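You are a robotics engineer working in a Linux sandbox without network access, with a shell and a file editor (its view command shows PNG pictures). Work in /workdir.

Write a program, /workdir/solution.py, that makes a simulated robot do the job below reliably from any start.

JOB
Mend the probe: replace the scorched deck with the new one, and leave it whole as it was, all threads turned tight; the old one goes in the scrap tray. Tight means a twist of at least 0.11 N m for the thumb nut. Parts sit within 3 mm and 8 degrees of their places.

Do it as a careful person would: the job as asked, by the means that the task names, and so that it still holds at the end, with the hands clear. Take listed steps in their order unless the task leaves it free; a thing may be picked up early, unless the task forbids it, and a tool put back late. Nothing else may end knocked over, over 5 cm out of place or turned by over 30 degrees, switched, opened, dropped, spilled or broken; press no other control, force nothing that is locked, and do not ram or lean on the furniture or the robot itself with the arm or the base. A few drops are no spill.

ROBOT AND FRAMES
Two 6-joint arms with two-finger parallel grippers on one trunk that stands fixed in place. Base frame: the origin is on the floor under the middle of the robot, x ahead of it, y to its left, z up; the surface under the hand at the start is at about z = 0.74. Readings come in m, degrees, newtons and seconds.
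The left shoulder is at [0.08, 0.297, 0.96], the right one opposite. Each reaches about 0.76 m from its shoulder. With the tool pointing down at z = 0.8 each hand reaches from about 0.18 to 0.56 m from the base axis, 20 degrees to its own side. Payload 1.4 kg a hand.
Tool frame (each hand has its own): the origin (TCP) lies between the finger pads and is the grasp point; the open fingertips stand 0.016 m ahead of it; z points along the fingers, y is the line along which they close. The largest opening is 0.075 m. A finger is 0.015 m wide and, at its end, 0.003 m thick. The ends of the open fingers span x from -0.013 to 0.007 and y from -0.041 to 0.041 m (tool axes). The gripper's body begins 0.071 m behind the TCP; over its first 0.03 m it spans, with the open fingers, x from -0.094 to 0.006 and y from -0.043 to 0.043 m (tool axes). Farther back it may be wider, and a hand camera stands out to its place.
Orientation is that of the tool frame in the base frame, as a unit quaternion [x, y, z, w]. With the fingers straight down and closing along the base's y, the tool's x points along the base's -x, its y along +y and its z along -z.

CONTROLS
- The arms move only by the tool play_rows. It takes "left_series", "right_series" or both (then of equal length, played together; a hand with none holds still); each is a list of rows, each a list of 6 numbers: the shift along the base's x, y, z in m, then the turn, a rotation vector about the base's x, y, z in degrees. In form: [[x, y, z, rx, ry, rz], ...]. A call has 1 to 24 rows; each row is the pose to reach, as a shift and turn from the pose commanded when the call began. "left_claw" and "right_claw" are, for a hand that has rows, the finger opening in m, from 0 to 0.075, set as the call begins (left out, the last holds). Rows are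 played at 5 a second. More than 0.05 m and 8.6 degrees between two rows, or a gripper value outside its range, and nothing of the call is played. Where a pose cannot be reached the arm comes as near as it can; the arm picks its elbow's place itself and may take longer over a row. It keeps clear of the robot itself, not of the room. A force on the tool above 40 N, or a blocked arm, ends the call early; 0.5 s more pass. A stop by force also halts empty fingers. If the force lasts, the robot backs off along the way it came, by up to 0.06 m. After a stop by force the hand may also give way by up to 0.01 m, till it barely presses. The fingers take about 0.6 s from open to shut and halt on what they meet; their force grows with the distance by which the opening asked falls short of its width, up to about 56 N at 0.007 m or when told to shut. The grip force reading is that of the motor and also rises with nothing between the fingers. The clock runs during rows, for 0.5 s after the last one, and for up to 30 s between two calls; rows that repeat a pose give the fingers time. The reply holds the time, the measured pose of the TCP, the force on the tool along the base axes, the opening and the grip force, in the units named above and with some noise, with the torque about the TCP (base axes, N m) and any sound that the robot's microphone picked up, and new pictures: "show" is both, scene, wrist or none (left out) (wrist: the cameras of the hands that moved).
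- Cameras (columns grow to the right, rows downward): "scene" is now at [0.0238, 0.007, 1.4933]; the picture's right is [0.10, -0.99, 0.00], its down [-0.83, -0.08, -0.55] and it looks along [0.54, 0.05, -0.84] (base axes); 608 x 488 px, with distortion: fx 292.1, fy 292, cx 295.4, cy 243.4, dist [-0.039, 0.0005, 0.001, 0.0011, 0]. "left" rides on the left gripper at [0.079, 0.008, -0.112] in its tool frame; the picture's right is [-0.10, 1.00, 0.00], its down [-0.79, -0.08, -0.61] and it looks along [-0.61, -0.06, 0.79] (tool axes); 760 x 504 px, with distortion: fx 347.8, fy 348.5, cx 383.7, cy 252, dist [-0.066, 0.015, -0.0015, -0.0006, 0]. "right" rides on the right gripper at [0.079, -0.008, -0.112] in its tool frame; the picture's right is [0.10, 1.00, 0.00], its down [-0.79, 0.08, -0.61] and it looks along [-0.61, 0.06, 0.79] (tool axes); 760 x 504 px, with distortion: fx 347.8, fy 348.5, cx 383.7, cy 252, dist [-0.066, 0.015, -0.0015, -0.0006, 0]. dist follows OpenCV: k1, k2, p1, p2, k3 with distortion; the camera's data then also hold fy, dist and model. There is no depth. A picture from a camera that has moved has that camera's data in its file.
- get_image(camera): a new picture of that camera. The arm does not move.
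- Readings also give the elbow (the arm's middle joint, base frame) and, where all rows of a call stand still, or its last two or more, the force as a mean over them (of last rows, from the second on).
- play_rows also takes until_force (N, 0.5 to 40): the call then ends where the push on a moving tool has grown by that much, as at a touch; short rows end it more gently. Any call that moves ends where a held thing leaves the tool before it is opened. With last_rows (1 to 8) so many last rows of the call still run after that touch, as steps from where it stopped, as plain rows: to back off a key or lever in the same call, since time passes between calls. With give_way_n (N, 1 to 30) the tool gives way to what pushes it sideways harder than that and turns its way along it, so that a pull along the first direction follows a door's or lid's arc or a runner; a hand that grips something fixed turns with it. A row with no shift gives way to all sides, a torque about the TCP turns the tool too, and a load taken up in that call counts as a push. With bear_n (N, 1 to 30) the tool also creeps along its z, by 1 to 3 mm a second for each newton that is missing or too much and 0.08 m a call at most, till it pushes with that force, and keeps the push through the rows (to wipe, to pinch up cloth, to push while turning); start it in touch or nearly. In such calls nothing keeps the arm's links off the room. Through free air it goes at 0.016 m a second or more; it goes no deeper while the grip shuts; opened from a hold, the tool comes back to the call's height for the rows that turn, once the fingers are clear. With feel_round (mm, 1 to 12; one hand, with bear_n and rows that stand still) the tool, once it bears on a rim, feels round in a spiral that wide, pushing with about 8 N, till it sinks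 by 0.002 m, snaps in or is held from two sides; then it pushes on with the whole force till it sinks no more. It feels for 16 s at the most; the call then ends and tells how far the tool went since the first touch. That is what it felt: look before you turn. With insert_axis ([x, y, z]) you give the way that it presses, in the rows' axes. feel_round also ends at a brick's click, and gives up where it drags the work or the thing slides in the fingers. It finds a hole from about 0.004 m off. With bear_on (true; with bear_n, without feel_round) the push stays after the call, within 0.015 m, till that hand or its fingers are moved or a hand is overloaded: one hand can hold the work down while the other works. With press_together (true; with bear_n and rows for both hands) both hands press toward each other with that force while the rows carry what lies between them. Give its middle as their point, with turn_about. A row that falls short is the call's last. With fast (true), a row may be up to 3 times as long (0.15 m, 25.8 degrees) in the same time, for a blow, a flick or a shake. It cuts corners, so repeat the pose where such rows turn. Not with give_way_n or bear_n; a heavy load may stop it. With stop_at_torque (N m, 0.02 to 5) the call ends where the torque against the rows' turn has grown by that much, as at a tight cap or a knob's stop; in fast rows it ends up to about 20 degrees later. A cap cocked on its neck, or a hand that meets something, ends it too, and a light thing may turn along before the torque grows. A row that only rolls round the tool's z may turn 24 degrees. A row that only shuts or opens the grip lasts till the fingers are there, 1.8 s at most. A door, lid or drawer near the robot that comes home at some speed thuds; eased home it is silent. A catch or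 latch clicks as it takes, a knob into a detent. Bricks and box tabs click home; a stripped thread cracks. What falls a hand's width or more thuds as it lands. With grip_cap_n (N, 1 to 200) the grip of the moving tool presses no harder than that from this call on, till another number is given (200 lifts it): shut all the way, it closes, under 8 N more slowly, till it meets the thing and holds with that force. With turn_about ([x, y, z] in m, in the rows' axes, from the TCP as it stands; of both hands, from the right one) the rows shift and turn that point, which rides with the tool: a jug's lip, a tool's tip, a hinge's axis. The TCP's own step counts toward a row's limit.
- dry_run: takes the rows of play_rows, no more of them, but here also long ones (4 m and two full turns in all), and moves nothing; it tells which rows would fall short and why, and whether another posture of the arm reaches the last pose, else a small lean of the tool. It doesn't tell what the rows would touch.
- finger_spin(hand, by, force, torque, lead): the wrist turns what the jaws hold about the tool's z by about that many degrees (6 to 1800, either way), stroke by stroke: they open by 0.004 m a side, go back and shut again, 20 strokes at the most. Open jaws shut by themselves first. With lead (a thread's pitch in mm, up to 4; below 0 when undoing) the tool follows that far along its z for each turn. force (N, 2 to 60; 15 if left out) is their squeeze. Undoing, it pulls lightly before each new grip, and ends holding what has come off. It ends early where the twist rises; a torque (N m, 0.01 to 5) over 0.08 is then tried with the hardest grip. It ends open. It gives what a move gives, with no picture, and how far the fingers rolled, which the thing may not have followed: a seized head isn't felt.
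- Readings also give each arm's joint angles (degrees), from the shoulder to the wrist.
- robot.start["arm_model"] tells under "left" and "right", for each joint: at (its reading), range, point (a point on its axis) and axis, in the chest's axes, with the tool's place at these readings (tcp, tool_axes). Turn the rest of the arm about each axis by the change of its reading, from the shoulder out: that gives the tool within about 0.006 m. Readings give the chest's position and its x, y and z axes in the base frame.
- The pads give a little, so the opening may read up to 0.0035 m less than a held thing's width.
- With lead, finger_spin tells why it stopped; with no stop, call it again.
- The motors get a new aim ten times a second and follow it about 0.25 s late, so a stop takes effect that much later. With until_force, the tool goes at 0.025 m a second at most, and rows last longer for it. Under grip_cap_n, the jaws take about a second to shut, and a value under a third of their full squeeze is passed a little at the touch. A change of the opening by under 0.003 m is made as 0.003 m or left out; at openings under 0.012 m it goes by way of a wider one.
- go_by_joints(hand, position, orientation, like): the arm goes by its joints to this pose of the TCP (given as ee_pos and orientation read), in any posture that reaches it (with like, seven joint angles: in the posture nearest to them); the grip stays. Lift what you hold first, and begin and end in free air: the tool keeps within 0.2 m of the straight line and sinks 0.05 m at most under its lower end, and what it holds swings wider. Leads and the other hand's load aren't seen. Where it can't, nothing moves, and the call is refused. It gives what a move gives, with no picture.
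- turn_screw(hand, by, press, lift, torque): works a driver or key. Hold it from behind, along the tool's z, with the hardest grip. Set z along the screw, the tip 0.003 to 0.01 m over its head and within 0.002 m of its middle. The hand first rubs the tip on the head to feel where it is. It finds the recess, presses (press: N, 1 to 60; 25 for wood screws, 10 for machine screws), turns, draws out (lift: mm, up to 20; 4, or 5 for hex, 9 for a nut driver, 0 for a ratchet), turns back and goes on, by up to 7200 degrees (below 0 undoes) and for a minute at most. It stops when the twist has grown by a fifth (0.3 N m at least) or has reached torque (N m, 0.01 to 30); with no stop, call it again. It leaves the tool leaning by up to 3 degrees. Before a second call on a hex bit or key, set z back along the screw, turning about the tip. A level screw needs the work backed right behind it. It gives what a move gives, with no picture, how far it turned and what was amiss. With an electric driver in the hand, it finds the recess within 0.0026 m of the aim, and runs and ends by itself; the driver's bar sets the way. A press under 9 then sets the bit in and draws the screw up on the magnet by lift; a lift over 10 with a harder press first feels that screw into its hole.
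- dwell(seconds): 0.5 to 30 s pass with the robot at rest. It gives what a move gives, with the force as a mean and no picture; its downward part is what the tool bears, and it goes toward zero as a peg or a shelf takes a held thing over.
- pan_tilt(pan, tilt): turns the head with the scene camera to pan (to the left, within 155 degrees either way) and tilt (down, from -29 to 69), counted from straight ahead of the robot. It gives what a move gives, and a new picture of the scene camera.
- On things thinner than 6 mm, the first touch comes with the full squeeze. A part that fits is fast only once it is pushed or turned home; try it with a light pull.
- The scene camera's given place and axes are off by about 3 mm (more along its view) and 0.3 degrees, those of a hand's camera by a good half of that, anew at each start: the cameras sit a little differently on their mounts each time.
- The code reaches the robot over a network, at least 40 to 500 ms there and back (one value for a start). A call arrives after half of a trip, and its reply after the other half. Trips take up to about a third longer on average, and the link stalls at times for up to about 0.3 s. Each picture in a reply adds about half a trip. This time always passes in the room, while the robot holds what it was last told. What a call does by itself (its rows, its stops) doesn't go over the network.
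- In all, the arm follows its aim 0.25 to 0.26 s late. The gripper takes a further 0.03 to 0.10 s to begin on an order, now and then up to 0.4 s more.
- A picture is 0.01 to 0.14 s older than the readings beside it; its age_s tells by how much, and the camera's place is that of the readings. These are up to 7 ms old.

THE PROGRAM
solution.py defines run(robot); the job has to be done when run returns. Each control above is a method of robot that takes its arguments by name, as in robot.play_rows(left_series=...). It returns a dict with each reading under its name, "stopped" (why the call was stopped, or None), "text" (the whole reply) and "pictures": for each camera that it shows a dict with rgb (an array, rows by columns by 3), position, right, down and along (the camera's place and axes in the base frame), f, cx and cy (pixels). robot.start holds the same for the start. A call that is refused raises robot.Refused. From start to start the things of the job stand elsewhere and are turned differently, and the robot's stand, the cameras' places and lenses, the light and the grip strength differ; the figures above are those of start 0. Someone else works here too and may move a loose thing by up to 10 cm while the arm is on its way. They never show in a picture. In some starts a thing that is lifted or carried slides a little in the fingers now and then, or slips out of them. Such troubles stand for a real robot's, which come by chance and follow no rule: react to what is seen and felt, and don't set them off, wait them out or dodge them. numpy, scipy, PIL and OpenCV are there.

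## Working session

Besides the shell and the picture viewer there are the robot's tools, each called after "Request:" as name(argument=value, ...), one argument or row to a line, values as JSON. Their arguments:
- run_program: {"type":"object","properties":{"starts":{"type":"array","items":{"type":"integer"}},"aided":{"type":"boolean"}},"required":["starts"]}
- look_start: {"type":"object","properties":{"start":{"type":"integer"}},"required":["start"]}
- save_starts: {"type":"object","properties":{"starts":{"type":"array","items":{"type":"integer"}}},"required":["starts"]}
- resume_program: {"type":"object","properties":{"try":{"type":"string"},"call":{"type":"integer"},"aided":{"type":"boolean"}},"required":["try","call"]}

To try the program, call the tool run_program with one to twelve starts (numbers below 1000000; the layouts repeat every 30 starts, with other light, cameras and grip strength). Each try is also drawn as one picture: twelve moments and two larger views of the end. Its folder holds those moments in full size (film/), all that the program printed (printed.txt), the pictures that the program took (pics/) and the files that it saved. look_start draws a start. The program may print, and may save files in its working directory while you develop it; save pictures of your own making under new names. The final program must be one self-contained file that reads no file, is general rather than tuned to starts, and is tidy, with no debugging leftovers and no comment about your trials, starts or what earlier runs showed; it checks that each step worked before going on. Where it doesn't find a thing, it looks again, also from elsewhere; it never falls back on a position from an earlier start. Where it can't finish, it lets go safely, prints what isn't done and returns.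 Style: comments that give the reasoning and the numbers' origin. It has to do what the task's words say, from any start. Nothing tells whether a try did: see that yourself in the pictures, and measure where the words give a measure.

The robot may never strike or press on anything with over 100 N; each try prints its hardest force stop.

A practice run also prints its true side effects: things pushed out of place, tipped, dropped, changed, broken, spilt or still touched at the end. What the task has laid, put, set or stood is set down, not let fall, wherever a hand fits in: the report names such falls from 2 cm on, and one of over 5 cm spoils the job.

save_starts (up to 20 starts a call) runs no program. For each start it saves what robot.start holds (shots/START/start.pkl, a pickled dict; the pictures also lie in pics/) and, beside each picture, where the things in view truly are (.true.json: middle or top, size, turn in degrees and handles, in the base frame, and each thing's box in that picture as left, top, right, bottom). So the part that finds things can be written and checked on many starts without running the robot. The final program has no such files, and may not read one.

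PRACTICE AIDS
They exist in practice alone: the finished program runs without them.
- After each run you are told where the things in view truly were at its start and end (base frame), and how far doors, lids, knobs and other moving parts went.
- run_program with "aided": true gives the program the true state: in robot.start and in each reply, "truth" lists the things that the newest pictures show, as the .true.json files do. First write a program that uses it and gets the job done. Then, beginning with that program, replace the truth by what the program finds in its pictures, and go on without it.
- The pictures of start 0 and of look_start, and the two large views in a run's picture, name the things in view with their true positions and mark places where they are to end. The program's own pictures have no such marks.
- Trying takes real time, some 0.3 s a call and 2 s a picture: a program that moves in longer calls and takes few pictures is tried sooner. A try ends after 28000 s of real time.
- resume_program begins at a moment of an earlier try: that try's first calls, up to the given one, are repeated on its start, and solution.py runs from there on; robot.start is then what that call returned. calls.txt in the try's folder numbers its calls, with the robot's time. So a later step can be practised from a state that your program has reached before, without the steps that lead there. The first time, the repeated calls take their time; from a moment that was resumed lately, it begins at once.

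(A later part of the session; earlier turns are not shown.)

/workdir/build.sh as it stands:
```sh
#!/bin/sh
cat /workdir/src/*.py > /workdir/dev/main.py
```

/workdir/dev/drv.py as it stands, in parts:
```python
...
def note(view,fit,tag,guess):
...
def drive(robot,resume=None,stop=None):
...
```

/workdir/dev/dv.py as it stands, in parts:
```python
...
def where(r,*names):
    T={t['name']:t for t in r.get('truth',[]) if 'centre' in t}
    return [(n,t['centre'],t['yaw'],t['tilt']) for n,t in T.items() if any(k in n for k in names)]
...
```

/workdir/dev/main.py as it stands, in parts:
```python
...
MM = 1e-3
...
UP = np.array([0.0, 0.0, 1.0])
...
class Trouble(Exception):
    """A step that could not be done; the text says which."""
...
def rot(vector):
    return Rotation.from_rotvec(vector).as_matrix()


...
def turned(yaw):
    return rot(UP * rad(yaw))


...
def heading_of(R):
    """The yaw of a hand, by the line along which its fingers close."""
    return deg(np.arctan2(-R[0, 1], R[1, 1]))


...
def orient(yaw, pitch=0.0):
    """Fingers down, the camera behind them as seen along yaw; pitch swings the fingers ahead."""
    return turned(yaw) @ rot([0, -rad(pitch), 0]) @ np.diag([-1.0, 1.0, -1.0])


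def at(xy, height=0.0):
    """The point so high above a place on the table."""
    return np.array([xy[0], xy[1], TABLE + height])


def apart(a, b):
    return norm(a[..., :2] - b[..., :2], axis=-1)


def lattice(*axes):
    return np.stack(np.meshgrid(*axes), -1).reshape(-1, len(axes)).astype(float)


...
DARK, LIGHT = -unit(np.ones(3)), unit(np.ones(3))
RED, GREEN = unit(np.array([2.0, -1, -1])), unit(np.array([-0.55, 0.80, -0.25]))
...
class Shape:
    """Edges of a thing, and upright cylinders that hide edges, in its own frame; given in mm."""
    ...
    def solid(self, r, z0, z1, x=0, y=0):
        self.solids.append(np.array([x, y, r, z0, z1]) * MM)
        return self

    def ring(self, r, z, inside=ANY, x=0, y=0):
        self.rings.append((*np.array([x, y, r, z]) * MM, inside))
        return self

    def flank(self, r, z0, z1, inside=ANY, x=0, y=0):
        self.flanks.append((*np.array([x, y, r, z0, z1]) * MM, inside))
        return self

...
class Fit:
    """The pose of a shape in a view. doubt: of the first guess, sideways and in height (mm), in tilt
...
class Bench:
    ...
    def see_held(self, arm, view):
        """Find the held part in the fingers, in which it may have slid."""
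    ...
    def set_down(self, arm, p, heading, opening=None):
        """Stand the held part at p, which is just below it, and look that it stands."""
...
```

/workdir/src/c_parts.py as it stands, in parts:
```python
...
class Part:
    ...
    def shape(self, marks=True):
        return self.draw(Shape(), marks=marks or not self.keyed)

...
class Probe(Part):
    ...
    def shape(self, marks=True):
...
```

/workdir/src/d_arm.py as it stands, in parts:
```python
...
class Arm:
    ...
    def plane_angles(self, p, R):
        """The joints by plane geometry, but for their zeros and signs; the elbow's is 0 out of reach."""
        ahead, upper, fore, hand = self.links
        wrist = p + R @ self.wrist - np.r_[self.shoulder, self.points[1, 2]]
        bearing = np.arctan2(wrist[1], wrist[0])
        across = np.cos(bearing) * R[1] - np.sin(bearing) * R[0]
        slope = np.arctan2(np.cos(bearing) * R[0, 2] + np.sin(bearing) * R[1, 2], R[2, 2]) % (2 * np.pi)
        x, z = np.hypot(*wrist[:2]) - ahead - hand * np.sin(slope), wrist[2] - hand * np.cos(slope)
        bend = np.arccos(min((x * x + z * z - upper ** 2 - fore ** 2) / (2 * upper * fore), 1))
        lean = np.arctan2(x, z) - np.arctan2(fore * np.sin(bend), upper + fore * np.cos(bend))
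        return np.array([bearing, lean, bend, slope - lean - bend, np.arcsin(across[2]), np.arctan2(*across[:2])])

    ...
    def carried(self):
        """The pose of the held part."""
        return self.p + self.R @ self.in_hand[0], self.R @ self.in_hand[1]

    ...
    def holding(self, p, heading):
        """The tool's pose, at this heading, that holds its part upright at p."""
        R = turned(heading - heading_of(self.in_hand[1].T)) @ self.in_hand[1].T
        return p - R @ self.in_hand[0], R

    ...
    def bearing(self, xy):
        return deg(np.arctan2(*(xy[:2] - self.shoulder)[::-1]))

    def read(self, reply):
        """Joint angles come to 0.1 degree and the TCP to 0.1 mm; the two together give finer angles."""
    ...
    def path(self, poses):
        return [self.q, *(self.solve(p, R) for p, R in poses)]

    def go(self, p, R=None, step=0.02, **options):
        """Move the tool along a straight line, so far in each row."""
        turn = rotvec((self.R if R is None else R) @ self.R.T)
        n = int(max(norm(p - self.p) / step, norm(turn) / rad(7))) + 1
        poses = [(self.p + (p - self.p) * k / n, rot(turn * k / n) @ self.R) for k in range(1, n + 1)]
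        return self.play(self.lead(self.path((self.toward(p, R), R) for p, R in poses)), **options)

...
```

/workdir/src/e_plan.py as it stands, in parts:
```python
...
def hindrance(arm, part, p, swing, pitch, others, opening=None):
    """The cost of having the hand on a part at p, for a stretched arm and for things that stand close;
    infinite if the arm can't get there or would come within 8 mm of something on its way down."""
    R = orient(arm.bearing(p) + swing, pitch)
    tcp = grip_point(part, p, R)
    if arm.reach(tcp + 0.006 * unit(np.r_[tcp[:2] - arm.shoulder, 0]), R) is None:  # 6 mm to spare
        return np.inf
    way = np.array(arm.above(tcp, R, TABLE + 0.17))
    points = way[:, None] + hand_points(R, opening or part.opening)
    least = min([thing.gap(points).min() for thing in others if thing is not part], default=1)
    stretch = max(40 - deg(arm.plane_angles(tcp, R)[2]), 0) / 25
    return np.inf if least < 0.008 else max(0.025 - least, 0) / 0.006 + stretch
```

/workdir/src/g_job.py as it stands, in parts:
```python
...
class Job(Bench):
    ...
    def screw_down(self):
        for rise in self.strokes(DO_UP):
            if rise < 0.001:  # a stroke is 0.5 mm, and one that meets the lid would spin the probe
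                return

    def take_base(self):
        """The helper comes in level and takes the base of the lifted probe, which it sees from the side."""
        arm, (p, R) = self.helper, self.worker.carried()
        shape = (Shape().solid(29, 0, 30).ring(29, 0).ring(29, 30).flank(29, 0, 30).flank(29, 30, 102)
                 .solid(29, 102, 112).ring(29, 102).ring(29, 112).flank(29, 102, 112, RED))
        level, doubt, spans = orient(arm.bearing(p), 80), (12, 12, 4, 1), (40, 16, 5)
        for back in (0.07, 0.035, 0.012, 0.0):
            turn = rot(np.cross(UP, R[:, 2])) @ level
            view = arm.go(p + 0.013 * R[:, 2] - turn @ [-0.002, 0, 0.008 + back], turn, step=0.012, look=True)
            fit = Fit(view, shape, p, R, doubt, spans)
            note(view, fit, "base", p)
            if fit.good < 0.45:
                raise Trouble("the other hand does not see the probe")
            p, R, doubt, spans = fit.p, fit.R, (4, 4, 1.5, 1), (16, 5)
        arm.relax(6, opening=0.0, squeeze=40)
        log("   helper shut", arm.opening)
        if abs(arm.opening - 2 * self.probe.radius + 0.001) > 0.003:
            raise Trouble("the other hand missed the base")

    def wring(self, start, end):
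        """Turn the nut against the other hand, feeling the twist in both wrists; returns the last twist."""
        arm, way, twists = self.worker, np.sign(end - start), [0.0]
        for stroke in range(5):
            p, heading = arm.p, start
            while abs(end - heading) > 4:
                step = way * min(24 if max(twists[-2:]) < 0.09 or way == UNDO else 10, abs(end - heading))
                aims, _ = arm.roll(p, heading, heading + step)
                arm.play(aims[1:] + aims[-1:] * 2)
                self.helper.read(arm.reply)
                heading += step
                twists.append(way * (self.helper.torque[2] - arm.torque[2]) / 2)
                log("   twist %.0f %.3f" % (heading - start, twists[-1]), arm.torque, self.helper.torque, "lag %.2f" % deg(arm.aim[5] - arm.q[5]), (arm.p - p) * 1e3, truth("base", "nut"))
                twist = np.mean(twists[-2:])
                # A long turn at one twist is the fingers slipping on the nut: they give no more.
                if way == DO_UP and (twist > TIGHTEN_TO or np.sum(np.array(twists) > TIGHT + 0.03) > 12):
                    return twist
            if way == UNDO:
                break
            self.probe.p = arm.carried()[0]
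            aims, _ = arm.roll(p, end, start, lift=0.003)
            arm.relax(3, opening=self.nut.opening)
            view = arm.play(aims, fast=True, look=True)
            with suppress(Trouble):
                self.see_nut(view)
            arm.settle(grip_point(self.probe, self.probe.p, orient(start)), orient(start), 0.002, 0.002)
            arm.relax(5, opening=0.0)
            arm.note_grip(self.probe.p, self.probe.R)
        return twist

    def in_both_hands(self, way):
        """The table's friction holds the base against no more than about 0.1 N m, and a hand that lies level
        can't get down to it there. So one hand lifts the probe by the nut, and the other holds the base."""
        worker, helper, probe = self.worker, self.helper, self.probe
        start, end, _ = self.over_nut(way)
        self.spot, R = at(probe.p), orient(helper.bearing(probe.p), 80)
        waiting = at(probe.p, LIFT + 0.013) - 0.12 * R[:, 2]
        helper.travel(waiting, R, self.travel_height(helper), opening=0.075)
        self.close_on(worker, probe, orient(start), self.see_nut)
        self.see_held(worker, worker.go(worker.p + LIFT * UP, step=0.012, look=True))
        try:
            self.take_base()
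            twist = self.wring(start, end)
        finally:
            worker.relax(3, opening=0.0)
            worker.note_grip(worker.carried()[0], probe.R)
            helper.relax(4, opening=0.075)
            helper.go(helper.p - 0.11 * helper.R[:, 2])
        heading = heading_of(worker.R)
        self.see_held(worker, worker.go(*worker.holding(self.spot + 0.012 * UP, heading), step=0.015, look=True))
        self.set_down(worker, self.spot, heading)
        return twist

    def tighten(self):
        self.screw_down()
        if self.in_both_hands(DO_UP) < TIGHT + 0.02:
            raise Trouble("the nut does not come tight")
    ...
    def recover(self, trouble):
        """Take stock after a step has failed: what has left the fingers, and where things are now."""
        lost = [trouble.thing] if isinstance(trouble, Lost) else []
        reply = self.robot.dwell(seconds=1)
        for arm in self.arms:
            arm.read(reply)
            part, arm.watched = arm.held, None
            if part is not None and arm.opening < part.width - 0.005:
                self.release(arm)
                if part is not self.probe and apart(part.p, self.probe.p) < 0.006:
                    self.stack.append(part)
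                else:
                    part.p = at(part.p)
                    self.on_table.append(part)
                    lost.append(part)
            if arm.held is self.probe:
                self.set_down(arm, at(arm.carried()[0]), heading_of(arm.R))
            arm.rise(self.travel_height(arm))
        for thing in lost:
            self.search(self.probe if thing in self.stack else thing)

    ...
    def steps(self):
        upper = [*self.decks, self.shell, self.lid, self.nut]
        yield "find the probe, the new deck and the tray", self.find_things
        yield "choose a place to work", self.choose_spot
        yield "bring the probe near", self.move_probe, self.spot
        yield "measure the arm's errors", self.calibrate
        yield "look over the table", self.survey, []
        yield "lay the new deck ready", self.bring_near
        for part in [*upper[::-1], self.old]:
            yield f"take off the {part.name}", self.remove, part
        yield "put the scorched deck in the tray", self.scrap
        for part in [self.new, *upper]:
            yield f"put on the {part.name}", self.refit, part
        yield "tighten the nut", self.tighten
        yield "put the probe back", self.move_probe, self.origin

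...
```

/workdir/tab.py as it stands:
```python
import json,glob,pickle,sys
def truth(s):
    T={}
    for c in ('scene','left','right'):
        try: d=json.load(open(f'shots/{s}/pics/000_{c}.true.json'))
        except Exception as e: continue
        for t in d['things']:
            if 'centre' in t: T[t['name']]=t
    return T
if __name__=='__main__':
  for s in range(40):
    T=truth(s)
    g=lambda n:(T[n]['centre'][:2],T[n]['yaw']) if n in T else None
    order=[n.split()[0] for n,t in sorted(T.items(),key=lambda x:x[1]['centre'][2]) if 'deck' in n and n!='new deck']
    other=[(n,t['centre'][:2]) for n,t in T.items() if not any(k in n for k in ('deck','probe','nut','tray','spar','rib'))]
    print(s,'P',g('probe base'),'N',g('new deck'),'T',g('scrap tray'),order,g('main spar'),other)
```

```bash
cd /workdir; python3 - <<'EOF'
import re
def sub(f,a,b):
    s=open(f).read();assert s.count(a)==1,(f,a,s.count(a));open(f,'w').write(s.replace(a,b))
sub('src/d_arm.py',"bend = np.arccos(min((x * x + z * z - upper ** 2 - fore ** 2) / (2 * upper * fore), 1))","bend = np.arccos(np.clip((x * x + z * z - upper ** 2 - fore ** 2) / (2 * upper * fore), -1, 1))")
sub('src/e_plan.py',"""    least = min([thing.gap""","""    if (points[..., 0] < np.where(points[..., 2] < 0.87, 0.18, 0.145)).any():  # the robot's own body
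        return np.inf
    least = min([thing.gap""")
sub('src/g_job.py',"""            if rise < 0.001:  # a stroke is 0.5 mm, and one that meets the lid would spin the probe
""","""            if rise < 0.0014:  # a stroke is 0.5 mm and must not meet the lid, or it spins the probe
""")
sub('src/g_job.py',"""        shape = (Shape().solid(29, 0, 30).ring(29, 0).ring(29, 30).flank(29, 0, 30).flank(29, 30, 102)
                 .solid(29, 102, 112).ring(29, 102).ring(29, 112).flank(29, 102, 112, RED))
        level, doubt, spans = orient(arm.bearing(p), 80), (12, 12, 4, 1), (40, 16, 5)
        for back in (0.07, 0.035, 0.012, 0.0):
            turn = rot(np.cross(UP, R[:, 2])) @ level
            view = arm.go(p + 0.013 * R[:, 2] - turn @ [-0.002, 0, 0.008 + back], turn, step=0.012, look=True)
            fit = Fit(view, shape, p, R, doubt, spans)
            note(view, fit, "base", p)
            if fit.good < 0.45:
                raise Trouble("the other hand does not see the probe")
            p, R, doubt, spans = fit.p, fit.R, (4, 4, 1.5, 1), (16, 5)
""","""        shape = Shape().solid(29, 0, 30).ring(29, 0, DARK).ring(29, 30).flank(29, 0, 30, DARK).flank(29, 0, 30, DARK)
        for part in (self.new, *self.decks, self.lid):
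            r, z0, z1 = np.array([part.radius, part.seat, part.seat + part.face]) / MM
            shape.solid(r, z0, z1).ring(r, z0).ring(r, z1).flank(r, z0, z1)
        level = orient(arm.bearing(p), 80)
        # This arm's errors are not measured, so the first look may be 30 mm and 6 degrees off.
        shifts, doubt, spans = lattice([0], [-18, 0, 18], [-18, 0, 18]) * MM @ turned(arm.bearing(p)).T, (10, 8, 4, 1), (24, 8)
        for back in (0.07, 0.04, 0.015, 0.0):
            turn = rot(np.cross(UP, R[:, 2])) @ level
            view = arm.go(p + 0.013 * R[:, 2] - turn @ [-0.002, 0, 0.008 + back], turn, step=0.012, look=True)
            fit = max((Fit(view, shape, p + shift, R, doubt, spans) for shift in shifts), key=lambda fit: fit.good)
            note(view, fit, "base", p)
            if fit.good > 0.5:
                p, R, shifts, doubt, spans = fit.p, fit.R, [0], (4, 4, 1, 1), (16, 5)
            elif back > 0.03:  # closer than that the hand shades the probe, and the last fit will do
                raise Trouble("the other hand does not see the probe")
""")
sub('src/g_job.py',"for stroke in range(5):","for stroke in range(6):")
sub('src/g_job.py',"""        heading = heading_of(worker.R)
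        self.see_held(worker, worker.go(*worker.holding(self.spot + 0.012 * UP, heading), step=0.015, look=True))
        self.set_down(worker, self.spot, heading)
        return twist

    def tighten(self):
        self.screw_down()
""","""        self.lower_probe(worker, self.spot)
        return twist

    def lower_probe(self, arm, p):
        heading = heading_of(arm.R)
        self.see_held(arm, arm.go(*arm.holding(p + 0.012 * UP, heading), step=0.015, look=True))
        self.set_down(arm, p, heading)

    def tighten(self):
""")
sub('src/g_job.py',"""                self.set_down(arm, at(arm.carried()[0]), heading_of(arm.R))
""","""                p = arm.carried()[0]
                self.lower_probe(arm, self.spot if apart(p, self.spot) < 0.03 else at(p))
""")
sub('src/g_job.py',"""        yield "tighten the nut", self.tighten
""","""        yield "screw the nut down", self.screw_down
        yield "tighten the nut", self.tighten
""")
EOF
./build.sh; cat dev/t7.py; cat > solution.py <<'EOF'
import sys; sys.path.insert(0,'/workdir/dev')
import drv
def run(robot):
    drv.drive(robot)
EOF
```

```text
import sys,time,pickle,json;sys.path.insert(0,'/workdir/dev');sys.path.insert(0,'/workdir')
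from drv import *
import tab
M.log=lambda *a:None;M.note=lambda *a:None
class Fake:
    def __init__(s,st): s.start=st
for s in map(int,sys.argv[1:]):
    st=pickle.load(open(f'/workdir/shots/{s}/start.pkl','rb'));J=Job(Fake(st));T=tab.truth(s)
    J.table=Table(View(st['pictures']['scene']))
    J.probe.p=at(T['probe base']['centre']);J.new.p=at(T['new deck']['centre']);J.new.R=turned(T['new deck']['yaw'])
    t=T.get('scrap tray') or {2:dict(centre=[.705,.065],yaw=50),5:dict(centre=[.65,.05],yaw=0)}[s%30];J.tray.p=at(t['centre']);J.tray.R=turned(t['yaw'])
    t0=time.process_time()
    try: J.choose_spot()
    except Trouble as e: print(s,e);continue
    t1=time.process_time();J.probe.p=J.spot
    g=J.best_grip(J.new,J.new.p,0,anyhow);d=J.tray_drops()
    print(s,J.worker.side,J.spot[:2],'t %.1f %.1f'%(t1-t0,time.process_time()-t1),'new',g and (round(g[0],1),g[1].side,*g[2:]),'tray',{(a.side[0],p):round(float(c),1) for (a,p),c in d.items() if c<np.inf})
```

```bash
cd /workdir; python3 dev/t7.py $(seq 0 29) 2>&1 | cut -c1-220
```

```text
0 left [0.34 0.2 ] t 0.9 0.4 new (np.float64(2.8), 'right', 0, 15) tray {('l', 0): 0.8, ('l', 15): 0.6, ('l', 27): 0.7, ('l', 37): 0.8, ('l', 44): 1.5, ('l', 49): 1.9, ('r', 0): 3.4, ('r', 15): 0.9, ('r', 27): 1.0, ('r',
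1 left [0.35 0.26] t 0.7 0.3 new (np.float64(0.5), 'left', -20, 0) tray {('l', 27): 2.5, ('l', 37): 1.3, ('l', 44): 1.9, ('l', 49): 2.3, ('r', 15): 2.1, ('r', 27): 0.6, ('r', 37): 0.9, ('r', 44): 1.6, ('r', 49): 2.0}
2 left [0.37 0.22] t 0.3 0.1 new (np.float64(3.2), 'left', -20, 49) tray {('l', 49): 3.5}
3 left [0.34 0.2 ] t 0.6 0.3 new (np.float64(0.8), 'left', -70, 0) tray {('l', 37): 1.8, ('l', 44): 2.0, ('l', 49): 2.4, ('r', 15): 0.6, ('r', 27): 0.5, ('r', 37): 0.6, ('r', 44): 1.3, ('r', 49): 1.7}
4 left [0.32 0.17] t 0.7 0.3 new (np.float64(0.0), 'left', 0, 0) tray {('l', 15): 2.1, ('l', 27): 0.8, ('l', 37): 1.0, ('l', 44): 1.7, ('l', 49): 2.1, ('r', -12): 3.6, ('r', 0): 0.6, ('r', 15): 0.3, ('r', 27): 0.4, ('r',
5 left [0.35 0.29] t 0.4 0.2 new (np.float64(1.9), 'left', 0, 37) tray {('l', 37): 3.8, ('l', 44): 3.8, ('l', 49): 4.0}
6 left [0.35 0.28] t 0.8 0.4 new (np.float64(0.8), 'left', -70, 0) tray {('l', 15): 0.2, ('l', 27): 0.3, ('l', 37): 0.5, ('l', 44): 1.1, ('l', 49): 1.5, ('r', 0): 3.3, ('r', 15): 2.4, ('r', 27): 2.5, ('r', 37): 2.7, ('r'
7 left [0.35 0.29] t 0.7 0.3 new (np.float64(0.0), 'left', 0, 0) tray {('l', 15): 1.1, ('l', 27): 0.5, ('l', 37): 0.8, ('l', 44): 1.5, ('l', 49): 1.9, ('r', 27): 3.8, ('r', 37): 1.3, ('r', 44): 1.9, ('r', 49): 2.4}
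8 left [0.35 0.29] t 0.5 0.2 new (np.float64(0.0), 'left', 0, 0) tray {('l', 15): 3.3, ('l', 27): 0.4, ('l', 37): 0.6, ('l', 44): 1.2, ('l', 49): 1.6, ('r', 49): 2.9}
9 left [0.34 0.2 ] t 0.8 0.4 new (np.float64(2.4), 'left', 0, 27) tray {('l', 37): 2.9, ('l', 44): 2.5, ('l', 49): 2.6, ('r', 15): 3.3, ('r', 27): 1.8, ('r', 37): 2.2, ('r', 44): 2.5, ('r', 49): 2.9}
10 left [0.28 0.11] t 0.9 0.4 new (np.float64(0.0), 'left', 0, 0) tray {('l', 15): 1.3, ('l', 27): 0.8, ('l', 37): 1.0, ('l', 44): 1.6, ('l', 49): 2.0, ('r', 15): 1.0, ('r', 27): 1.1, ('r', 37): 1.6, ('r', 44): 2.2, ('r'
11 left [0.32 0.17] t 0.7 0.3 new (np.float64(0.0), 'left', 0, 0) tray {('l', 15): 1.1, ('l', 27): 0.5, ('l', 37): 0.8, ('l', 44): 1.5, ('l', 49): 1.9, ('r', 27): 3.8, ('r', 37): 1.3, ('r', 44): 1.9, ('r', 49): 2.4}
12 left [0.35 0.29] t 0.6 0.3 new (np.float64(0.0), 'left', 0, 0) tray {('l', 15): 0.5, ('l', 27): 0.5, ('l', 37): 0.7, ('l', 44): 1.5, ('l', 49): 1.8, ('r', 27): 3.9, ('r', 44): 3.4, ('r', 49): 3.2}
13 left [0.34 0.2 ] t 0.5 0.2 new (np.float64(0.8), 'left', 45, 0) tray {('l', 44): 2.8, ('l', 49): 2.7, ('r', 15): 0.3, ('r', 27): 0.4, ('r', 37): 0.6, ('r', 44): 1.3, ('r', 49): 1.6}
14 left [0.31 0.14] t 0.7 0.3 new (np.float64(0.0), 'left', 0, 0) tray {('l', 27): 0.7, ('l', 37): 1.1, ('l', 44): 1.7, ('l', 49): 2.1, ('r', 27): 0.9, ('r', 37): 1.2, ('r', 44): 1.8, ('r', 49): 2.2}
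15 left [0.35 0.26] t 0.6 0.3 new (np.float64(1.8), 'left', 0, 37) tray {('l', 37): 0.8, ('l', 44): 1.1, ('l', 49): 1.5, ('r', 37): 1.7, ('r', 44): 2.0, ('r', 49): 2.4}
16 right [ 0.29 -0.11] t 0.6 0.2 new (np.float64(0.0), 'right', 0, 0) tray {('r', -12): 1.8, ('r', 0): 0.8, ('r', 15): 0.5, ('r', 27): 0.6, ('r', 37): 0.7, ('r', 44): 1.4, ('r', 49): 1.8}
17 left [0.32 0.17] t 0.6 0.3 new (np.float64(0.7), 'left', 0, 0) tray {('l', 37): 1.8, ('l', 44): 2.8, ('l', 49): 2.8, ('r', 15): 0.6, ('r', 27): 0.5, ('r', 37): 0.6, ('r', 44): 1.3, ('r', 49): 1.7}
18 left [0.35 0.26] t 0.5 0.2 new (np.float64(3.0), 'right', 20, 15) tray {('l', 37): 2.1, ('l', 44): 2.0, ('l', 49): 2.4, ('r', 49): 3.6}
19 left [0.28 0.1 ] t 0.6 0.2 new (np.float64(0.8), 'left', 70, 0) tray {('l', 27): 3.8, ('l', 37): 4.3, ('l', 44): 3.6, ('l', 49): 3.3, ('r', 44): 2.1, ('r', 49): 2.1}
20 left [0.35 0.29] t 0.7 0.3 new (np.float64(0.1), 'left', 0, 0) tray {('l', 27): 0.7, ('l', 37): 1.1, ('l', 44): 1.7, ('l', 49): 2.1, ('r', 27): 0.9, ('r', 37): 1.2, ('r', 44): 2.1, ('r', 49): 2.5}
21 left [0.35 0.26] t 0.7 0.3 new (np.float64(0.5), 'left', 45, 0) tray {('l', 15): 0.2, ('l', 27): 0.2, ('l', 37): 0.4, ('l', 44): 1.1, ('l', 49): 1.4, ('r', 27): 1.8, ('r', 37): 1.7, ('r', 44): 3.0, ('r', 49): 3.5}
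22 left [0.35 0.28] t 0.4 0.2 new (np.float64(0.1), 'left', 0, 0) tray {('l', 49): 3.0, ('r', 37): 3.6, ('r', 44): 1.6, ('r', 49): 1.7}
23 left [0.32 0.16] t 0.5 0.2 new (np.float64(0.8), 'left', 0, 15) tray {('l', -12): 1.7, ('l', 0): 0.6, ('l', 15): 0.3, ('l', 27): 0.5, ('l', 37): 0.6, ('l', 44): 1.4, ('l', 49): 1.7}
24 left [0.32 0.31] t 1.0 0.5 new (np.float64(0.5), 'left', 45, 0) tray {('l', -12): 1.7, ('l', 0): 0.6, ('l', 15): 0.3, ('l', 27): 0.4, ('l', 37): 0.6, ('l', 44): 1.3, ('l', 49): 1.6, ('r', -12): 3.4, ('r', 0): 2.2, ('r
25 left [0.35 0.29] t 0.7 0.3 new (np.float64(0.0), 'left', 0, 0) tray {('l', 15): 1.1, ('l', 27): 0.5, ('l', 37): 0.8, ('l', 44): 1.5, ('l', 49): 1.9, ('r', 27): 3.8, ('r', 37): 1.3, ('r', 44): 1.9, ('r', 49): 2.4}
26 left [0.37 0.21] t 0.7 0.3 new (np.float64(0.0), 'left', 0, 0) tray {('l', 27): 0.7, ('l', 37): 1.1, ('l', 44): 1.7, ('l', 49): 2.1, ('r', 27): 0.9, ('r', 37): 1.2, ('r', 44): 1.8, ('r', 49): 2.2}
27 left [0.35 0.26] t 0.9 0.4 new (np.float64(2.0), 'left', 0, 15) tray {('l', -12): 2.6, ('l', 0): 2.2, ('l', 15): 1.3, ('l', 27): 1.5, ('l', 37): 1.9, ('l', 44): 2.3, ('l', 49): 2.7, ('r', -12): 4.5, ('r', 0): 0.6, ('r
28 left [0.31 0.16] t 0.7 0.3 new (np.float64(0.5), 'left', -45, 0) tray {('l', 27): 0.7, ('l', 37): 1.1, ('l', 44): 1.7, ('l', 49): 2.1, ('r', 27): 0.9, ('r', 37): 1.2, ('r', 44): 1.8, ('r', 49): 2.2}
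29 left [0.34 0.29] t 0.9 0.4 new (np.float64(0.5), 'left', 45, 0) tray {('l', -12): 3.5, ('l', 0): 1.1, ('l', 15): 0.7, ('l', 27): 0.9, ('l', 37): 1.2, ('l', 44): 2.3, ('l', 49): 2.8, ('r', 0): 4.3, ('r', 15): 0.7, ('r'
```

Request:
run_program(
  starts=[13,0,5,16],
  aided=true,
)

```text
start 13: the program ran to its end; ended at 899 s after 446 calls; force stops 0; side effects: none; picture: runs/024_start13/film.png
truly, at the start (base frame, m): probe base middle [0.487, 0.176, 0.802], turned -64.0 degrees; new deck middle [0.422, -0.019, 0.749], turned -158.0 degrees; camera deck middle [0.487, 0.176, 0.797], turned -64.0 degrees; compass deck middle [0.487, 0.176, 0.815], turned -64.0 degrees; radio deck middle [0.487, 0.176, 0.833], turned -64.0 degrees; probe shell middle [0.487, 0.176, 0.806], turned -64.0 degrees; probe lid middle [0.487, 0.176, 0.847], turned -64.0 degrees; thumb nut middle [0.487, 0.176, 0.859], turned -64.0 degrees; scorched deck middle [0.487, 0.176, 0.779], turned -64.0 degrees; scrap tray top [0.55, -0.14, 0.744], turned -90.0 degrees; main spar middle [0.54, 0.347, 0.759], turned 0.0 degrees; rear spar middle [0.54, 0.383, 0.758], turned 0.0 degrees; servo rib middle [0.468, 0.444, 0.761], turned -90.0 degrees; spar rest middle [0.54, 0.365, 0.747], turned 0.0 degrees; wing rib middle [0.467, 0.497, 0.76], turned -90.0 degrees; scrap tray middle [0.55, -0.14, 0.752], turned -90.0 degrees
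truly, at the end (base frame, m): probe base middle [0.492, 0.174, 0.802], turned -62.0 degrees; new deck middle [0.492, 0.174, 0.779], turned -63.0 degrees; camera deck middle [0.492, 0.174, 0.797], turned -65.0 degrees; compass deck middle [0.492, 0.174, 0.815], turned -63.0 degrees; radio deck middle [0.492, 0.174, 0.833], turned -63.0 degrees; probe shell middle [0.493, 0.175, 0.806], turned -63.0 degrees; probe lid middle [0.493, 0.174, 0.847], turned -63.0 degrees; thumb nut middle [0.492, 0.174, 0.859], turned 69.0 degrees; scorched deck middle [0.551, -0.141, 0.753], turned 155.0 degrees; scrap tray top [0.55, -0.14, 0.744], turned -90.0 degrees; wing rib middle [0.467, 0.497, 0.76], turned -90.0 degrees; servo rib middle [0.468, 0.444, 0.761], turned -90.0 degrees; wing rib middle [0.472, 0.534, 0.762], turned -90.0 degrees; wing rib middle [0.464, 0.571, 0.759], turned -90.0 degrees; rib holder middle [0.472, 0.505, 0.748], turned -90.0 degrees; rear spar middle [0.54, 0.383, 0.758], turned 0.0 degrees
Done t 891.4 wall 1234

start 0: the program ran to its end; ended at 217 s after 91 calls; force stops 0; side effects: probe nut is still touched; picture: runs/024_start0/film.png
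truly, at the start (base frame, m): probe base middle [0.528, 0.15, 0.802], turned -118.0 degrees; new deck middle [0.526, -0.16, 0.749], turned 144.0 degrees; camera deck middle [0.528, 0.15, 0.797], turned -118.0 degrees; compass deck middle [0.528, 0.15, 0.815], turned -118.0 degrees; radio deck middle [0.528, 0.15, 0.833], turned -118.0 degrees; probe shell middle [0.528, 0.15, 0.806], turned -118.0 degrees; probe lid middle [0.528, 0.15, 0.847], turned -118.0 degrees; thumb nut middle [0.528, 0.15, 0.859], turned -118.0 degrees; scorched deck middle [0.528, 0.15, 0.779], turned -118.0 degrees; scrap tray top [0.446, 0.022, 0.744], turned 11.0 degrees; scrap tray middle [0.446, 0.022, 0.752], turned 11.0 degrees; main spar middle [0.64, 0.397, 0.759], turned 0.0 degrees; rear spar middle [0.64, 0.433, 0.758], turned 0.0 degrees; servo rib middle [0.568, 0.494, 0.761], turned -90.0 degrees; spar rest middle [0.64, 0.415, 0.747], turned 0.0 degrees
truly, at the end (base frame, m): probe base middle [0.318, 0.207, 0.802], turned -116.0 degrees; new deck middle [0.253, 0.096, 0.749], turned -169.0 degrees; camera deck middle [0.318, 0.207, 0.797], turned -116.0 degrees; compass deck middle [0.318, 0.207, 0.815], turned -116.0 degrees; radio deck middle [0.318, 0.207, 0.833], turned -116.0 degrees; probe shell middle [0.318, 0.208, 0.806], turned -116.0 degrees; probe lid middle [0.318, 0.208, 0.847], turned -116.0 degrees; thumb nut middle [0.247, 0.462, 0.965], turned 157.0 degrees; scorched deck middle [0.318, 0.207, 0.779], turned -116.0 degrees; scrap tray top [0.446, 0.022, 0.744], turned 11.0 degrees; servo rib middle [0.568, 0.494, 0.761], turned -90.0 degrees; wing rib middle [0.567, 0.547, 0.76], turned -90.0 degrees; wing rib middle [0.572, 0.584, 0.762], turned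 -90.0 degrees; wing rib middle [0.564, 0.621, 0.759], turned -90.0 degrees; rib holder middle [0.572, 0.555, 0.748], turned -90.0 degrees; rear spar middle [0.64, 0.433, 0.758], turned 0.0 degrees
Trouble: the nut is not in the fingers
Trouble: the nut is not in the fingers
Trouble: the nut is not in the fingers
Trouble: the nut is not in the fingers
Trouble: the nut is not in the fingers
Not done 6 take off the nut the nut is not in the fingers

start 5: the program ran to its end; ended at 230 s after 99 calls; force stops 0; side effects: probe nut is still touched; picture: runs/024_start5/film.png
truly, at the start (base frame, m): probe base middle [0.532, 0.266, 0.802], turned -140.0 degrees; new deck middle [0.679, 0.25, 0.749], turned -4.0 degrees; camera deck middle [0.532, 0.266, 0.797], turned -140.0 degrees; compass deck middle [0.532, 0.266, 0.815], turned -140.0 degrees; radio deck middle [0.532, 0.266, 0.833], turned -140.0 degrees; probe shell middle [0.532, 0.266, 0.806], turned -140.0 degrees; probe lid middle [0.532, 0.266, 0.847], turned -140.0 degrees; thumb nut middle [0.532, 0.266, 0.859], turned -140.0 degrees; scorched deck middle [0.532, 0.266, 0.779], turned -140.0 degrees; scrap tray top [0.7, 0.06, 0.744], turned -90.0 degrees
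truly, at the end (base frame, m): probe base middle [0.332, 0.286, 0.802], turned -138.0 degrees; new deck middle [0.333, 0.149, 0.749], turned -27.0 degrees; camera deck middle [0.332, 0.286, 0.797], turned -138.0 degrees; compass deck middle [0.332, 0.286, 0.815], turned -138.0 degrees; radio deck middle [0.332, 0.286, 0.833], turned -138.0 degrees; probe shell middle [0.331, 0.287, 0.806], turned -138.0 degrees; probe lid middle [0.333, 0.286, 0.847], turned -138.0 degrees; thumb nut middle [0.245, 0.457, 0.968], turned 116.0 degrees; scorched deck middle [0.332, 0.286, 0.779], turned -138.0 degrees; scrap tray top [0.7, 0.06, 0.744], turned -90.0 degrees
Trouble: the new deck is not where it was
Trouble: the nut is not in the fingers
Trouble: the nut is not in the fingers
Trouble: the nut is not in the fingers
Trouble: the nut is not in the fingers
Trouble: the nut is not in the fingers
Not done 6 take off the nut the nut is not in the fingers

start 16: the program ran to its end; ended at 205 s after 83 calls; force stops 0; side effects: probe nut is still touched; picture: runs/024_start16/film.png
truly, at the start (base frame, m): probe base middle [0.46, -0.071, 0.802], turned -155.0 degrees; new deck middle [0.28, -0.263, 0.749], turned -89.0 degrees; camera deck middle [0.46, -0.071, 0.797], turned -155.0 degrees; compass deck middle [0.46, -0.071, 0.815], turned -156.0 degrees; radio deck middle [0.46, -0.071, 0.833], turned -155.0 degrees; probe shell middle [0.46, -0.071, 0.806], turned -155.0 degrees; probe lid middle [0.46, -0.071, 0.847], turned -155.0 degrees; thumb nut middle [0.46, -0.071, 0.859], turned -155.0 degrees; scorched deck middle [0.46, -0.071, 0.779], turned -155.0 degrees; scrap tray top [0.457, -0.293, 0.744], turned -134.0 degrees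; scrap tray middle [0.457, -0.293, 0.752], turned -134.0 degrees; leaflet middle [0.662, -0.433, 0.873], turned -138.0 degrees
truly, at the end (base frame, m): probe base middle [0.277, -0.118, 0.802], turned -152.0 degrees; new deck middle [0.28, -0.263, 0.749], turned -89.0 degrees; camera deck middle [0.277, -0.118, 0.797], turned -152.0 degrees; compass deck middle [0.277, -0.118, 0.815], turned -152.0 degrees; radio deck middle [0.277, -0.118, 0.833], turned -152.0 degrees; probe shell middle [0.276, -0.118, 0.806], turned -152.0 degrees; probe lid middle [0.277, -0.118, 0.847], turned -152.0 degrees; thumb nut middle [0.25, -0.459, 0.971], turned -26.0 degrees; scorched deck middle [0.276, -0.118, 0.779], turned -152.0 degrees; scrap tray top [0.457, -0.293, 0.744], turned -134.0 degrees; scrap tray middle [0.457, -0.293, 0.752], turned -134.0 degrees; leaflet middle [0.662, -0.433, 0.873], turned -138.0 degrees
Trouble: [ 0.46 -0.07  0.88] is out of the right arm's reach
Trouble: the nut is not in the fingers
Trouble: the nut is not in the fingers
Trouble: the nut is not in the fingers
Trouble: the nut is not in the fingers
Trouble: the nut is not in the fingers
Not done 6 take off the nut the nut is not in the fingers
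```

```bash
cd /workdir; for s in 0 5 16; do echo == $s; sed -n '/STEP 6/,$p' runs/024_start$s/log.txt | grep -v "#[0-9]* lid\|#[0-9]* nut\|RISE" | cut -c1-200 | head -16; done; grep -c . runs/024_start13/log.txt; grep "TROUBLE\|twist\|!!\|base\|SURPR" runs/024_start13/log.txt | cut -c1-200
```

```text
== 0
[34 73] STEP 6 take off the nut wall 74
[63 167] OFF nut
[65 172]     #48 locate nut [322.2 204.7 858.4] d [-1.3  2.4  1.4] tilt 0.2 yaw -0 good 0.83 share 1.00 | true err [ 4. -2.  1.] yaw -97 tilt 0
[66 173]     #49 locate nut [323.3 204.2 857.9] d [ 1.  -0.4 -0.4] tilt 0.1 yaw 0 good 0.85 share 1.00 | true err [ 5. -3.  1.] yaw -97 tilt 0
[68 176]     #50 locate nut [323.4 204.  857.6] d [ 0.1 -0.2 -0.2] tilt 0.2 yaw -0 good 0.86 share 1.00 | true err [ 5. -3.  1.] yaw -97 tilt 0
[69 178]    shut nut [ 1.16  0.2  -0.51] 0.0226
[69 178]     #51 held nut [323.5 203.3 857.2] d [ 0.1 -0.1 -0.5] tilt 0.1 yaw -0 good 0.83 share 0.72 | true err [ 6. -4.  0.] yaw -97 tilt 0
[70 179]    slide 125 [-0.96  1.08 -1.39] [ 0.   1.  -1.6]
[70 179]     #52 held nut [322.8 203.2 863. ] d [ 0.3 -0.2 -0.6] tilt 0.4 yaw -0 good 0.81 share 0.72 | true err [ 5. -4. -0.] yaw -97 tilt 0
[70 179]     #53 probe [322.1 203.2 740. ] d [-1.5  0.9 -0. ] tilt 0.5 yaw -0 good 0.86 share 0.83 | true err [ 4. -4. -0.] yaw 116 tilt 0
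[71 180]    slide 132 [ 0.15  0.97 -1.15] [-0.1  0.1 -1.8]
[71 180]     #54 held nut [322.5 204.1 870.4] d [ 0.4 -0.1 -0.5] tilt 0.1 yaw -0 good 0.84 share 0.72 | true err [ 6. -4. -1.] yaw -97 tilt 0
[71 180]     #55 probe [322.3 203.7 739.9] d [ 0.2  0.5 -0.1] tilt 0.5 yaw -0 good 0.86 share 0.83 | true err [ 4. -3. -0.] yaw 116 tilt 0
[71 180] PARK nut left 0 [275. 305. 740.] cost 0.6
[73 184]     #56 held nut [278.8 305.1 763.8] d [ 4.6 -0.3  5. ] tilt 2.8 yaw 22 good 0.30 share 0.70 | true err [12. -2.  4.] yaw -97 tilt 0
[73 184] TROUBLE the nut is not in the fingers
== 5
[43 91] STEP 6 take off the nut wall 88
[71 180] OFF nut
[73 185]     #55 locate nut [340.  289.8 858.3] d [-1.9  0.5  1.3] tilt 0.2 yaw -0 good 0.84 share 1.00 | true err [8. 4. 1.] yaw -72 tilt 0
[74 186]     #56 locate nut [341.2 290.4 857.9] d [ 1.2  0.6 -0.4] tilt 0.3 yaw 0 good 0.84 share 1.00 | true err [9. 4. 1.] yaw -72 tilt 0
[76 189]     #57 locate nut [340.9 290.  858.3] d [-0.3 -0.3  0.4] tilt 0.2 yaw -0 good 0.85 share 1.00 | true err [9. 4. 1.] yaw -72 tilt 0
[77 191]    shut nut [0.79 0.94 1.99] 0.0229
[77 191]     #58 held nut [342.  289.  857.1] d [ 1.1 -0.3 -0.6] tilt 0.2 yaw -0 good 0.90 share 0.70 | true err [10.  3.  0.] yaw -74 tilt 0
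[78 192]    slide 125 [-1.03  0.13 -0.59] [-0.1  0.4 -1.6]
[78 192]     #59 held nut [340.8 289.4 864.3] d [ 0.1 -0.  -0. ] tilt 0.5 yaw 0 good 0.89 share 0.70 | true err [9. 3. 1.] yaw -74 tilt 0
[78 192]     #60 probe [340.8 289.4 740.8] d [-1.2  0.1  0.8] tilt 0.4 yaw -0 good 0.87 share 0.83 | true err [9. 3. 1.] yaw 138 tilt 0
[79 193]    slide 132 [-0.81 -0.44 -0.34] [ 0.8 -0.3 -1.5]
[79 193]     #61 held nut [340.2 289.  871.2] d [ 0.4 -0.  -0.4] tilt 0.1 yaw -0 good 0.79 share 0.70 | true err [9. 3. 0.] yaw -74 tilt 0
[79 193]     #62 probe [340.7 289.  740.6] d [-0.  -0.4  0.6] tilt 0.4 yaw -0 good 0.86 share 0.84 | true err [9. 3. 1.] yaw 138 tilt 0
[79 193] PARK nut left 0 [305. 395. 740.] cost 0.6
[81 197]     #63 held nut [309.4 395.7 764.1] d [5.9 1.7 3.6] tilt 6.2 yaw 24 good 0.31 share 0.76 | true err [18.  7.  3.] yaw -74 tilt 0
[81 197] TROUBLE the nut is not in the fingers
== 16
[29 61] STEP 6 take off the nut wall 62
[55 150] OFF nut
[57 155]     #38 locate nut [ 279.2 -121.6  858.4] d [-1.3  0.8  1.4] tilt 0.1 yaw 0 good 0.85 share 1.00 | true err [ 2. -3.  1.] yaw -55 tilt 0
[58 156]     #39 locate nut [ 279.6 -120.9  857.9] d [ 0.4  0.7 -0.5] tilt 0.1 yaw -0 good 0.88 share 1.00 | true err [ 3. -2.  1.] yaw -55 tilt 0
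[60 159]     #40 locate nut [ 279.3 -120.5  857.8] d [-0.3  0.4 -0. ] tilt 0.1 yaw -0 good 0.80 share 1.00 | true err [ 2. -1.  1.] yaw -55 tilt 0
[61 161]    shut nut [-0.54 -0.52  0.81] 0.0227
[61 161]     #41 held nut [ 279.4 -120.3  857.8] d [ 0.2  0.  -0.1] tilt 0.1 yaw 0 good 0.76 share 0.72 | true err [ 2. -1.  1.] yaw -56 tilt 0
[62 162]    slide 125 [-0.72 -0.   -3.  ] [-0.6  0.6 -1.1]
[62 162]     #42 held nut [ 279.8 -122.3  861.9] d [ 0.   0.1 -0.1] tilt 0.1 yaw 0 good 0.84 share 0.72 | true err [ 3. -3.  1.] yaw -56 tilt 0
[62 162]     #43 probe [ 279.5 -121.6  740.9] d [-1.   0.7  0.9] tilt 0.2 yaw 0 good 0.89 share 0.84 | true err [ 2. -4.  1.] yaw 152 tilt 0
[63 164]    slide 132 [-0.66 -0.07 -0.53] [-0.4 -0.3 -1.2]
[63 164]     #44 held nut [ 278.8 -121.8  871.5] d [-0.  -0.1  0.1] tilt 0.1 yaw -0 good 0.63 share 0.72 | true err [ 3. -3.  2.] yaw -56 tilt 0
[63 164]     #45 probe [ 279.2 -120.7  741.2] d [-0.3  0.9  1.2] tilt 0.1 yaw 0 good 0.87 share 0.84 | true err [ 2. -3.  1.] yaw 152 tilt 0
[63 164] PARK nut right 0 [260. -10. 740.] cost 0.6
[65 168]     #46 held nut [259.5  -6.1 756.5] d [ 1.7  3.1 -3.9] tilt 3.9 yaw 16 good 0.31 share 0.73 | true err [ 4.  4. -1.] yaw -56 tilt 0
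[65 168] TROUBLE the nut is not in the fingers
536
[386 789]     #295 base [342.3 207.4 839.6] d [11.2  2.3  2.5] tilt 0.4 yaw -0 good 0.82 share 1.00 | true err [9. 4. 4.] yaw 62 tilt 1
[387 792]     #296 base [344.7 206.6 840.3] d [ 2.4 -0.8  0.7] tilt 0.6 yaw -0 good 0.79 share 0.87 | true err [12.  4.  3.] yaw 62 tilt 1
[388 793]     #297 base [344.2 206.7 840.9] d [-0.5  0.   0.6] tilt 0.5 yaw -0 good 0.66 share 0.65 | true err [11.  4.  4.] yaw 62 tilt 1
[389 795]     #298 base [342.4 206.4 842. ] d [-1.9 -0.2  1. ] tilt 2.0 yaw -0 good 0.61 share 0.53 | true err [9. 3. 5.] yaw 62 tilt 1
[391 799]    twist -24 0.055 [-0.02  0.03  0.07] [ 0.02 -0.01 -0.04] lag -0.90 [-2.15  1.13 -3.68] [(0.9, -62.0), (0.957, -138.0)]
[392 801]    twist -48 0.025 [-0.05 -0.1   0.03] [ 0.08  0.08 -0.02] lag -0.64 [-1.52  0.67 -4.09] [(0.9, -62.0), (0.957, -138.0)]
[393 802]    twist -72 0.050 [-0.06 -0.04  0.07] [ 0.07  0.1  -0.03] lag -0.53 [-1.44  0.47 -4.02] [(0.9, -62.0), (0.957, -138.0)]
[394 804]    twist -96 0.050 [-0.07  0.    0.1 ] [0.1 0.  0. ] lag -0.69 [-1.35  0.09 -4.14] [(0.9, -62.0), (0.957, -138.0)]
[395 806]    twist -120 0.075 [-0.07  0.    0.08] [ 0.09  0.02 -0.07] lag -0.81 [-1.05 -0.39 -4.22] [(0.9, -62.0), (0.957, -138.0)]
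[396 808]    twist -144 0.060 [-0.07  0.11  0.09] [ 0.11 -0.07 -0.03] lag -0.73 [ 0.1  -0.66 -4.6 ] [(0.9, -62.0), (0.957, -138.0)]
[397 810]    twist -168 0.055 [0.   0.07 0.06] [ 0.11 -0.02 -0.05] lag -0.81 [ 0.22 -0.61 -4.53] [(0.9, -62.0), (0.957, -138.0)]
[398 811]    twist -192 0.010 [-0.02  0.11  0.01] [ 0.1  -0.15 -0.01] lag -0.69 [ 0.06 -0.74 -4.79] [(0.9, -62.0), (0.957, -138.0)]
[399 813]    twist -216 0.020 [0.03 0.06 0.01] [-0.04 -0.12 -0.03] lag -0.66 [-0.28 -0.83 -4.93] [(0.9, -62.0), (0.957, -138.0)]
[404 823]    twist -24 0.020 [-0.03 -0.1   0.05] [-0.08  0.11  0.01] lag -0.84 [-1.02 -0.19 -1.53] [(0.883, -62.0), (0.941, 7.0)]
[405 824]    twist -48 0.030 [0.   0.03 0.05] [-0.1   0.06 -0.01] lag -0.51 [-1.01 -0.22 -1.66] [(0.883, -62.0), (0.941, 7.0)]
[406 826]    twist -72 0.030 [-0.13 -0.12  0.04] [ 0.09  0.14 -0.02] lag -0.53 [-0.89 -0.14 -1.72] [(0.883, -62.0), (0.941, 7.0)]
[407 828]    twist -96 0.025 [-0.17 -0.03  0.02] [ 0.15  0.1  -0.03] lag -0.65 [-0.82 -0.51 -1.52] [(0.883, -62.0), (0.941, 7.0)]
[408 830]    twist -120 0.040 [-0.18  0.01  0.04] [ 0.17  0.02 -0.04] lag -0.78 [-0.54 -1.   -1.58] [(0.883, -62.0), (0.941, 7.0)]
[409 831]    twist -144 0.030 [-0.1   0.12  0.04] [ 0.11 -0.04 -0.02] lag -0.59 [ 0.23 -1.78 -1.46] [(0.883, -62.0), (0.941, 7.0)]
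[410 833]    twist -168 0.040 [-0.11  0.17  0.04] [ 0.14 -0.11 -0.04] lag -0.52 [ 0.16 -1.83 -1.62] [(0.883, -62.0), (0.941, 7.0)]
[411 835]    twist -192 0.035 [0.03 0.12 0.07] [-0.08 -0.13  0.  ] lag -0.56 [ 0.31 -1.74 -1.76] [(0.883, -62.0), (0.941, 7.0)]
[412 837]    twist -216 0.055 [0.02 0.13 0.08] [-0.03 -0.15 -0.03] lag -1.10 [-0.16 -1.47 -1.75] [(0.883, -62.0), (0.941, 7.0)]
[417 846]    twist -24 0.050 [-0.01 -0.01  0.09] [-0.11  0.01 -0.01] lag -1.24 [-0.34 -0.22 -1.38] [(0.88, -62.0), (0.937, 153.0)]
[418 848]    twist -48 0.105 [0.02 0.1  0.12] [-0.16 -0.12 -0.09] lag -2.04 [ 0.29 -1.   -1.31] [(0.88, -62.0), (0.937, 153.0)]
[419 850]    twist -58 0.160 [0.11 0.09 0.19] [-0.36 -0.08 -0.13] lag -2.12 [ 0.76 -1.23 -1.6 ] [(0.88, -62.0), (0.937, 153.0)]
[420 851]    twist -68 0.190 [0.11 0.11 0.21] [-0.26 -0.12 -0.17] lag -2.22 [ 0.74 -1.47 -1.71] [(0.88, -62.0), (0.937, 153.0)]
[421 853]    twist -78 0.180 [-0.02  0.07  0.2 ] [-0.16 -0.05 -0.16] lag -2.40 [ 1.36 -2.15 -1.93] [(0.88, -62.0), (0.937, 153.0)]
[422 854]    twist -88 0.240 [0.09 0.02 0.27] [-0.33 -0.04 -0.21] lag -2.85 [ 1.28 -2.47 -2.05] [(0.88, -62.0), (0.937, 153.0)]
```

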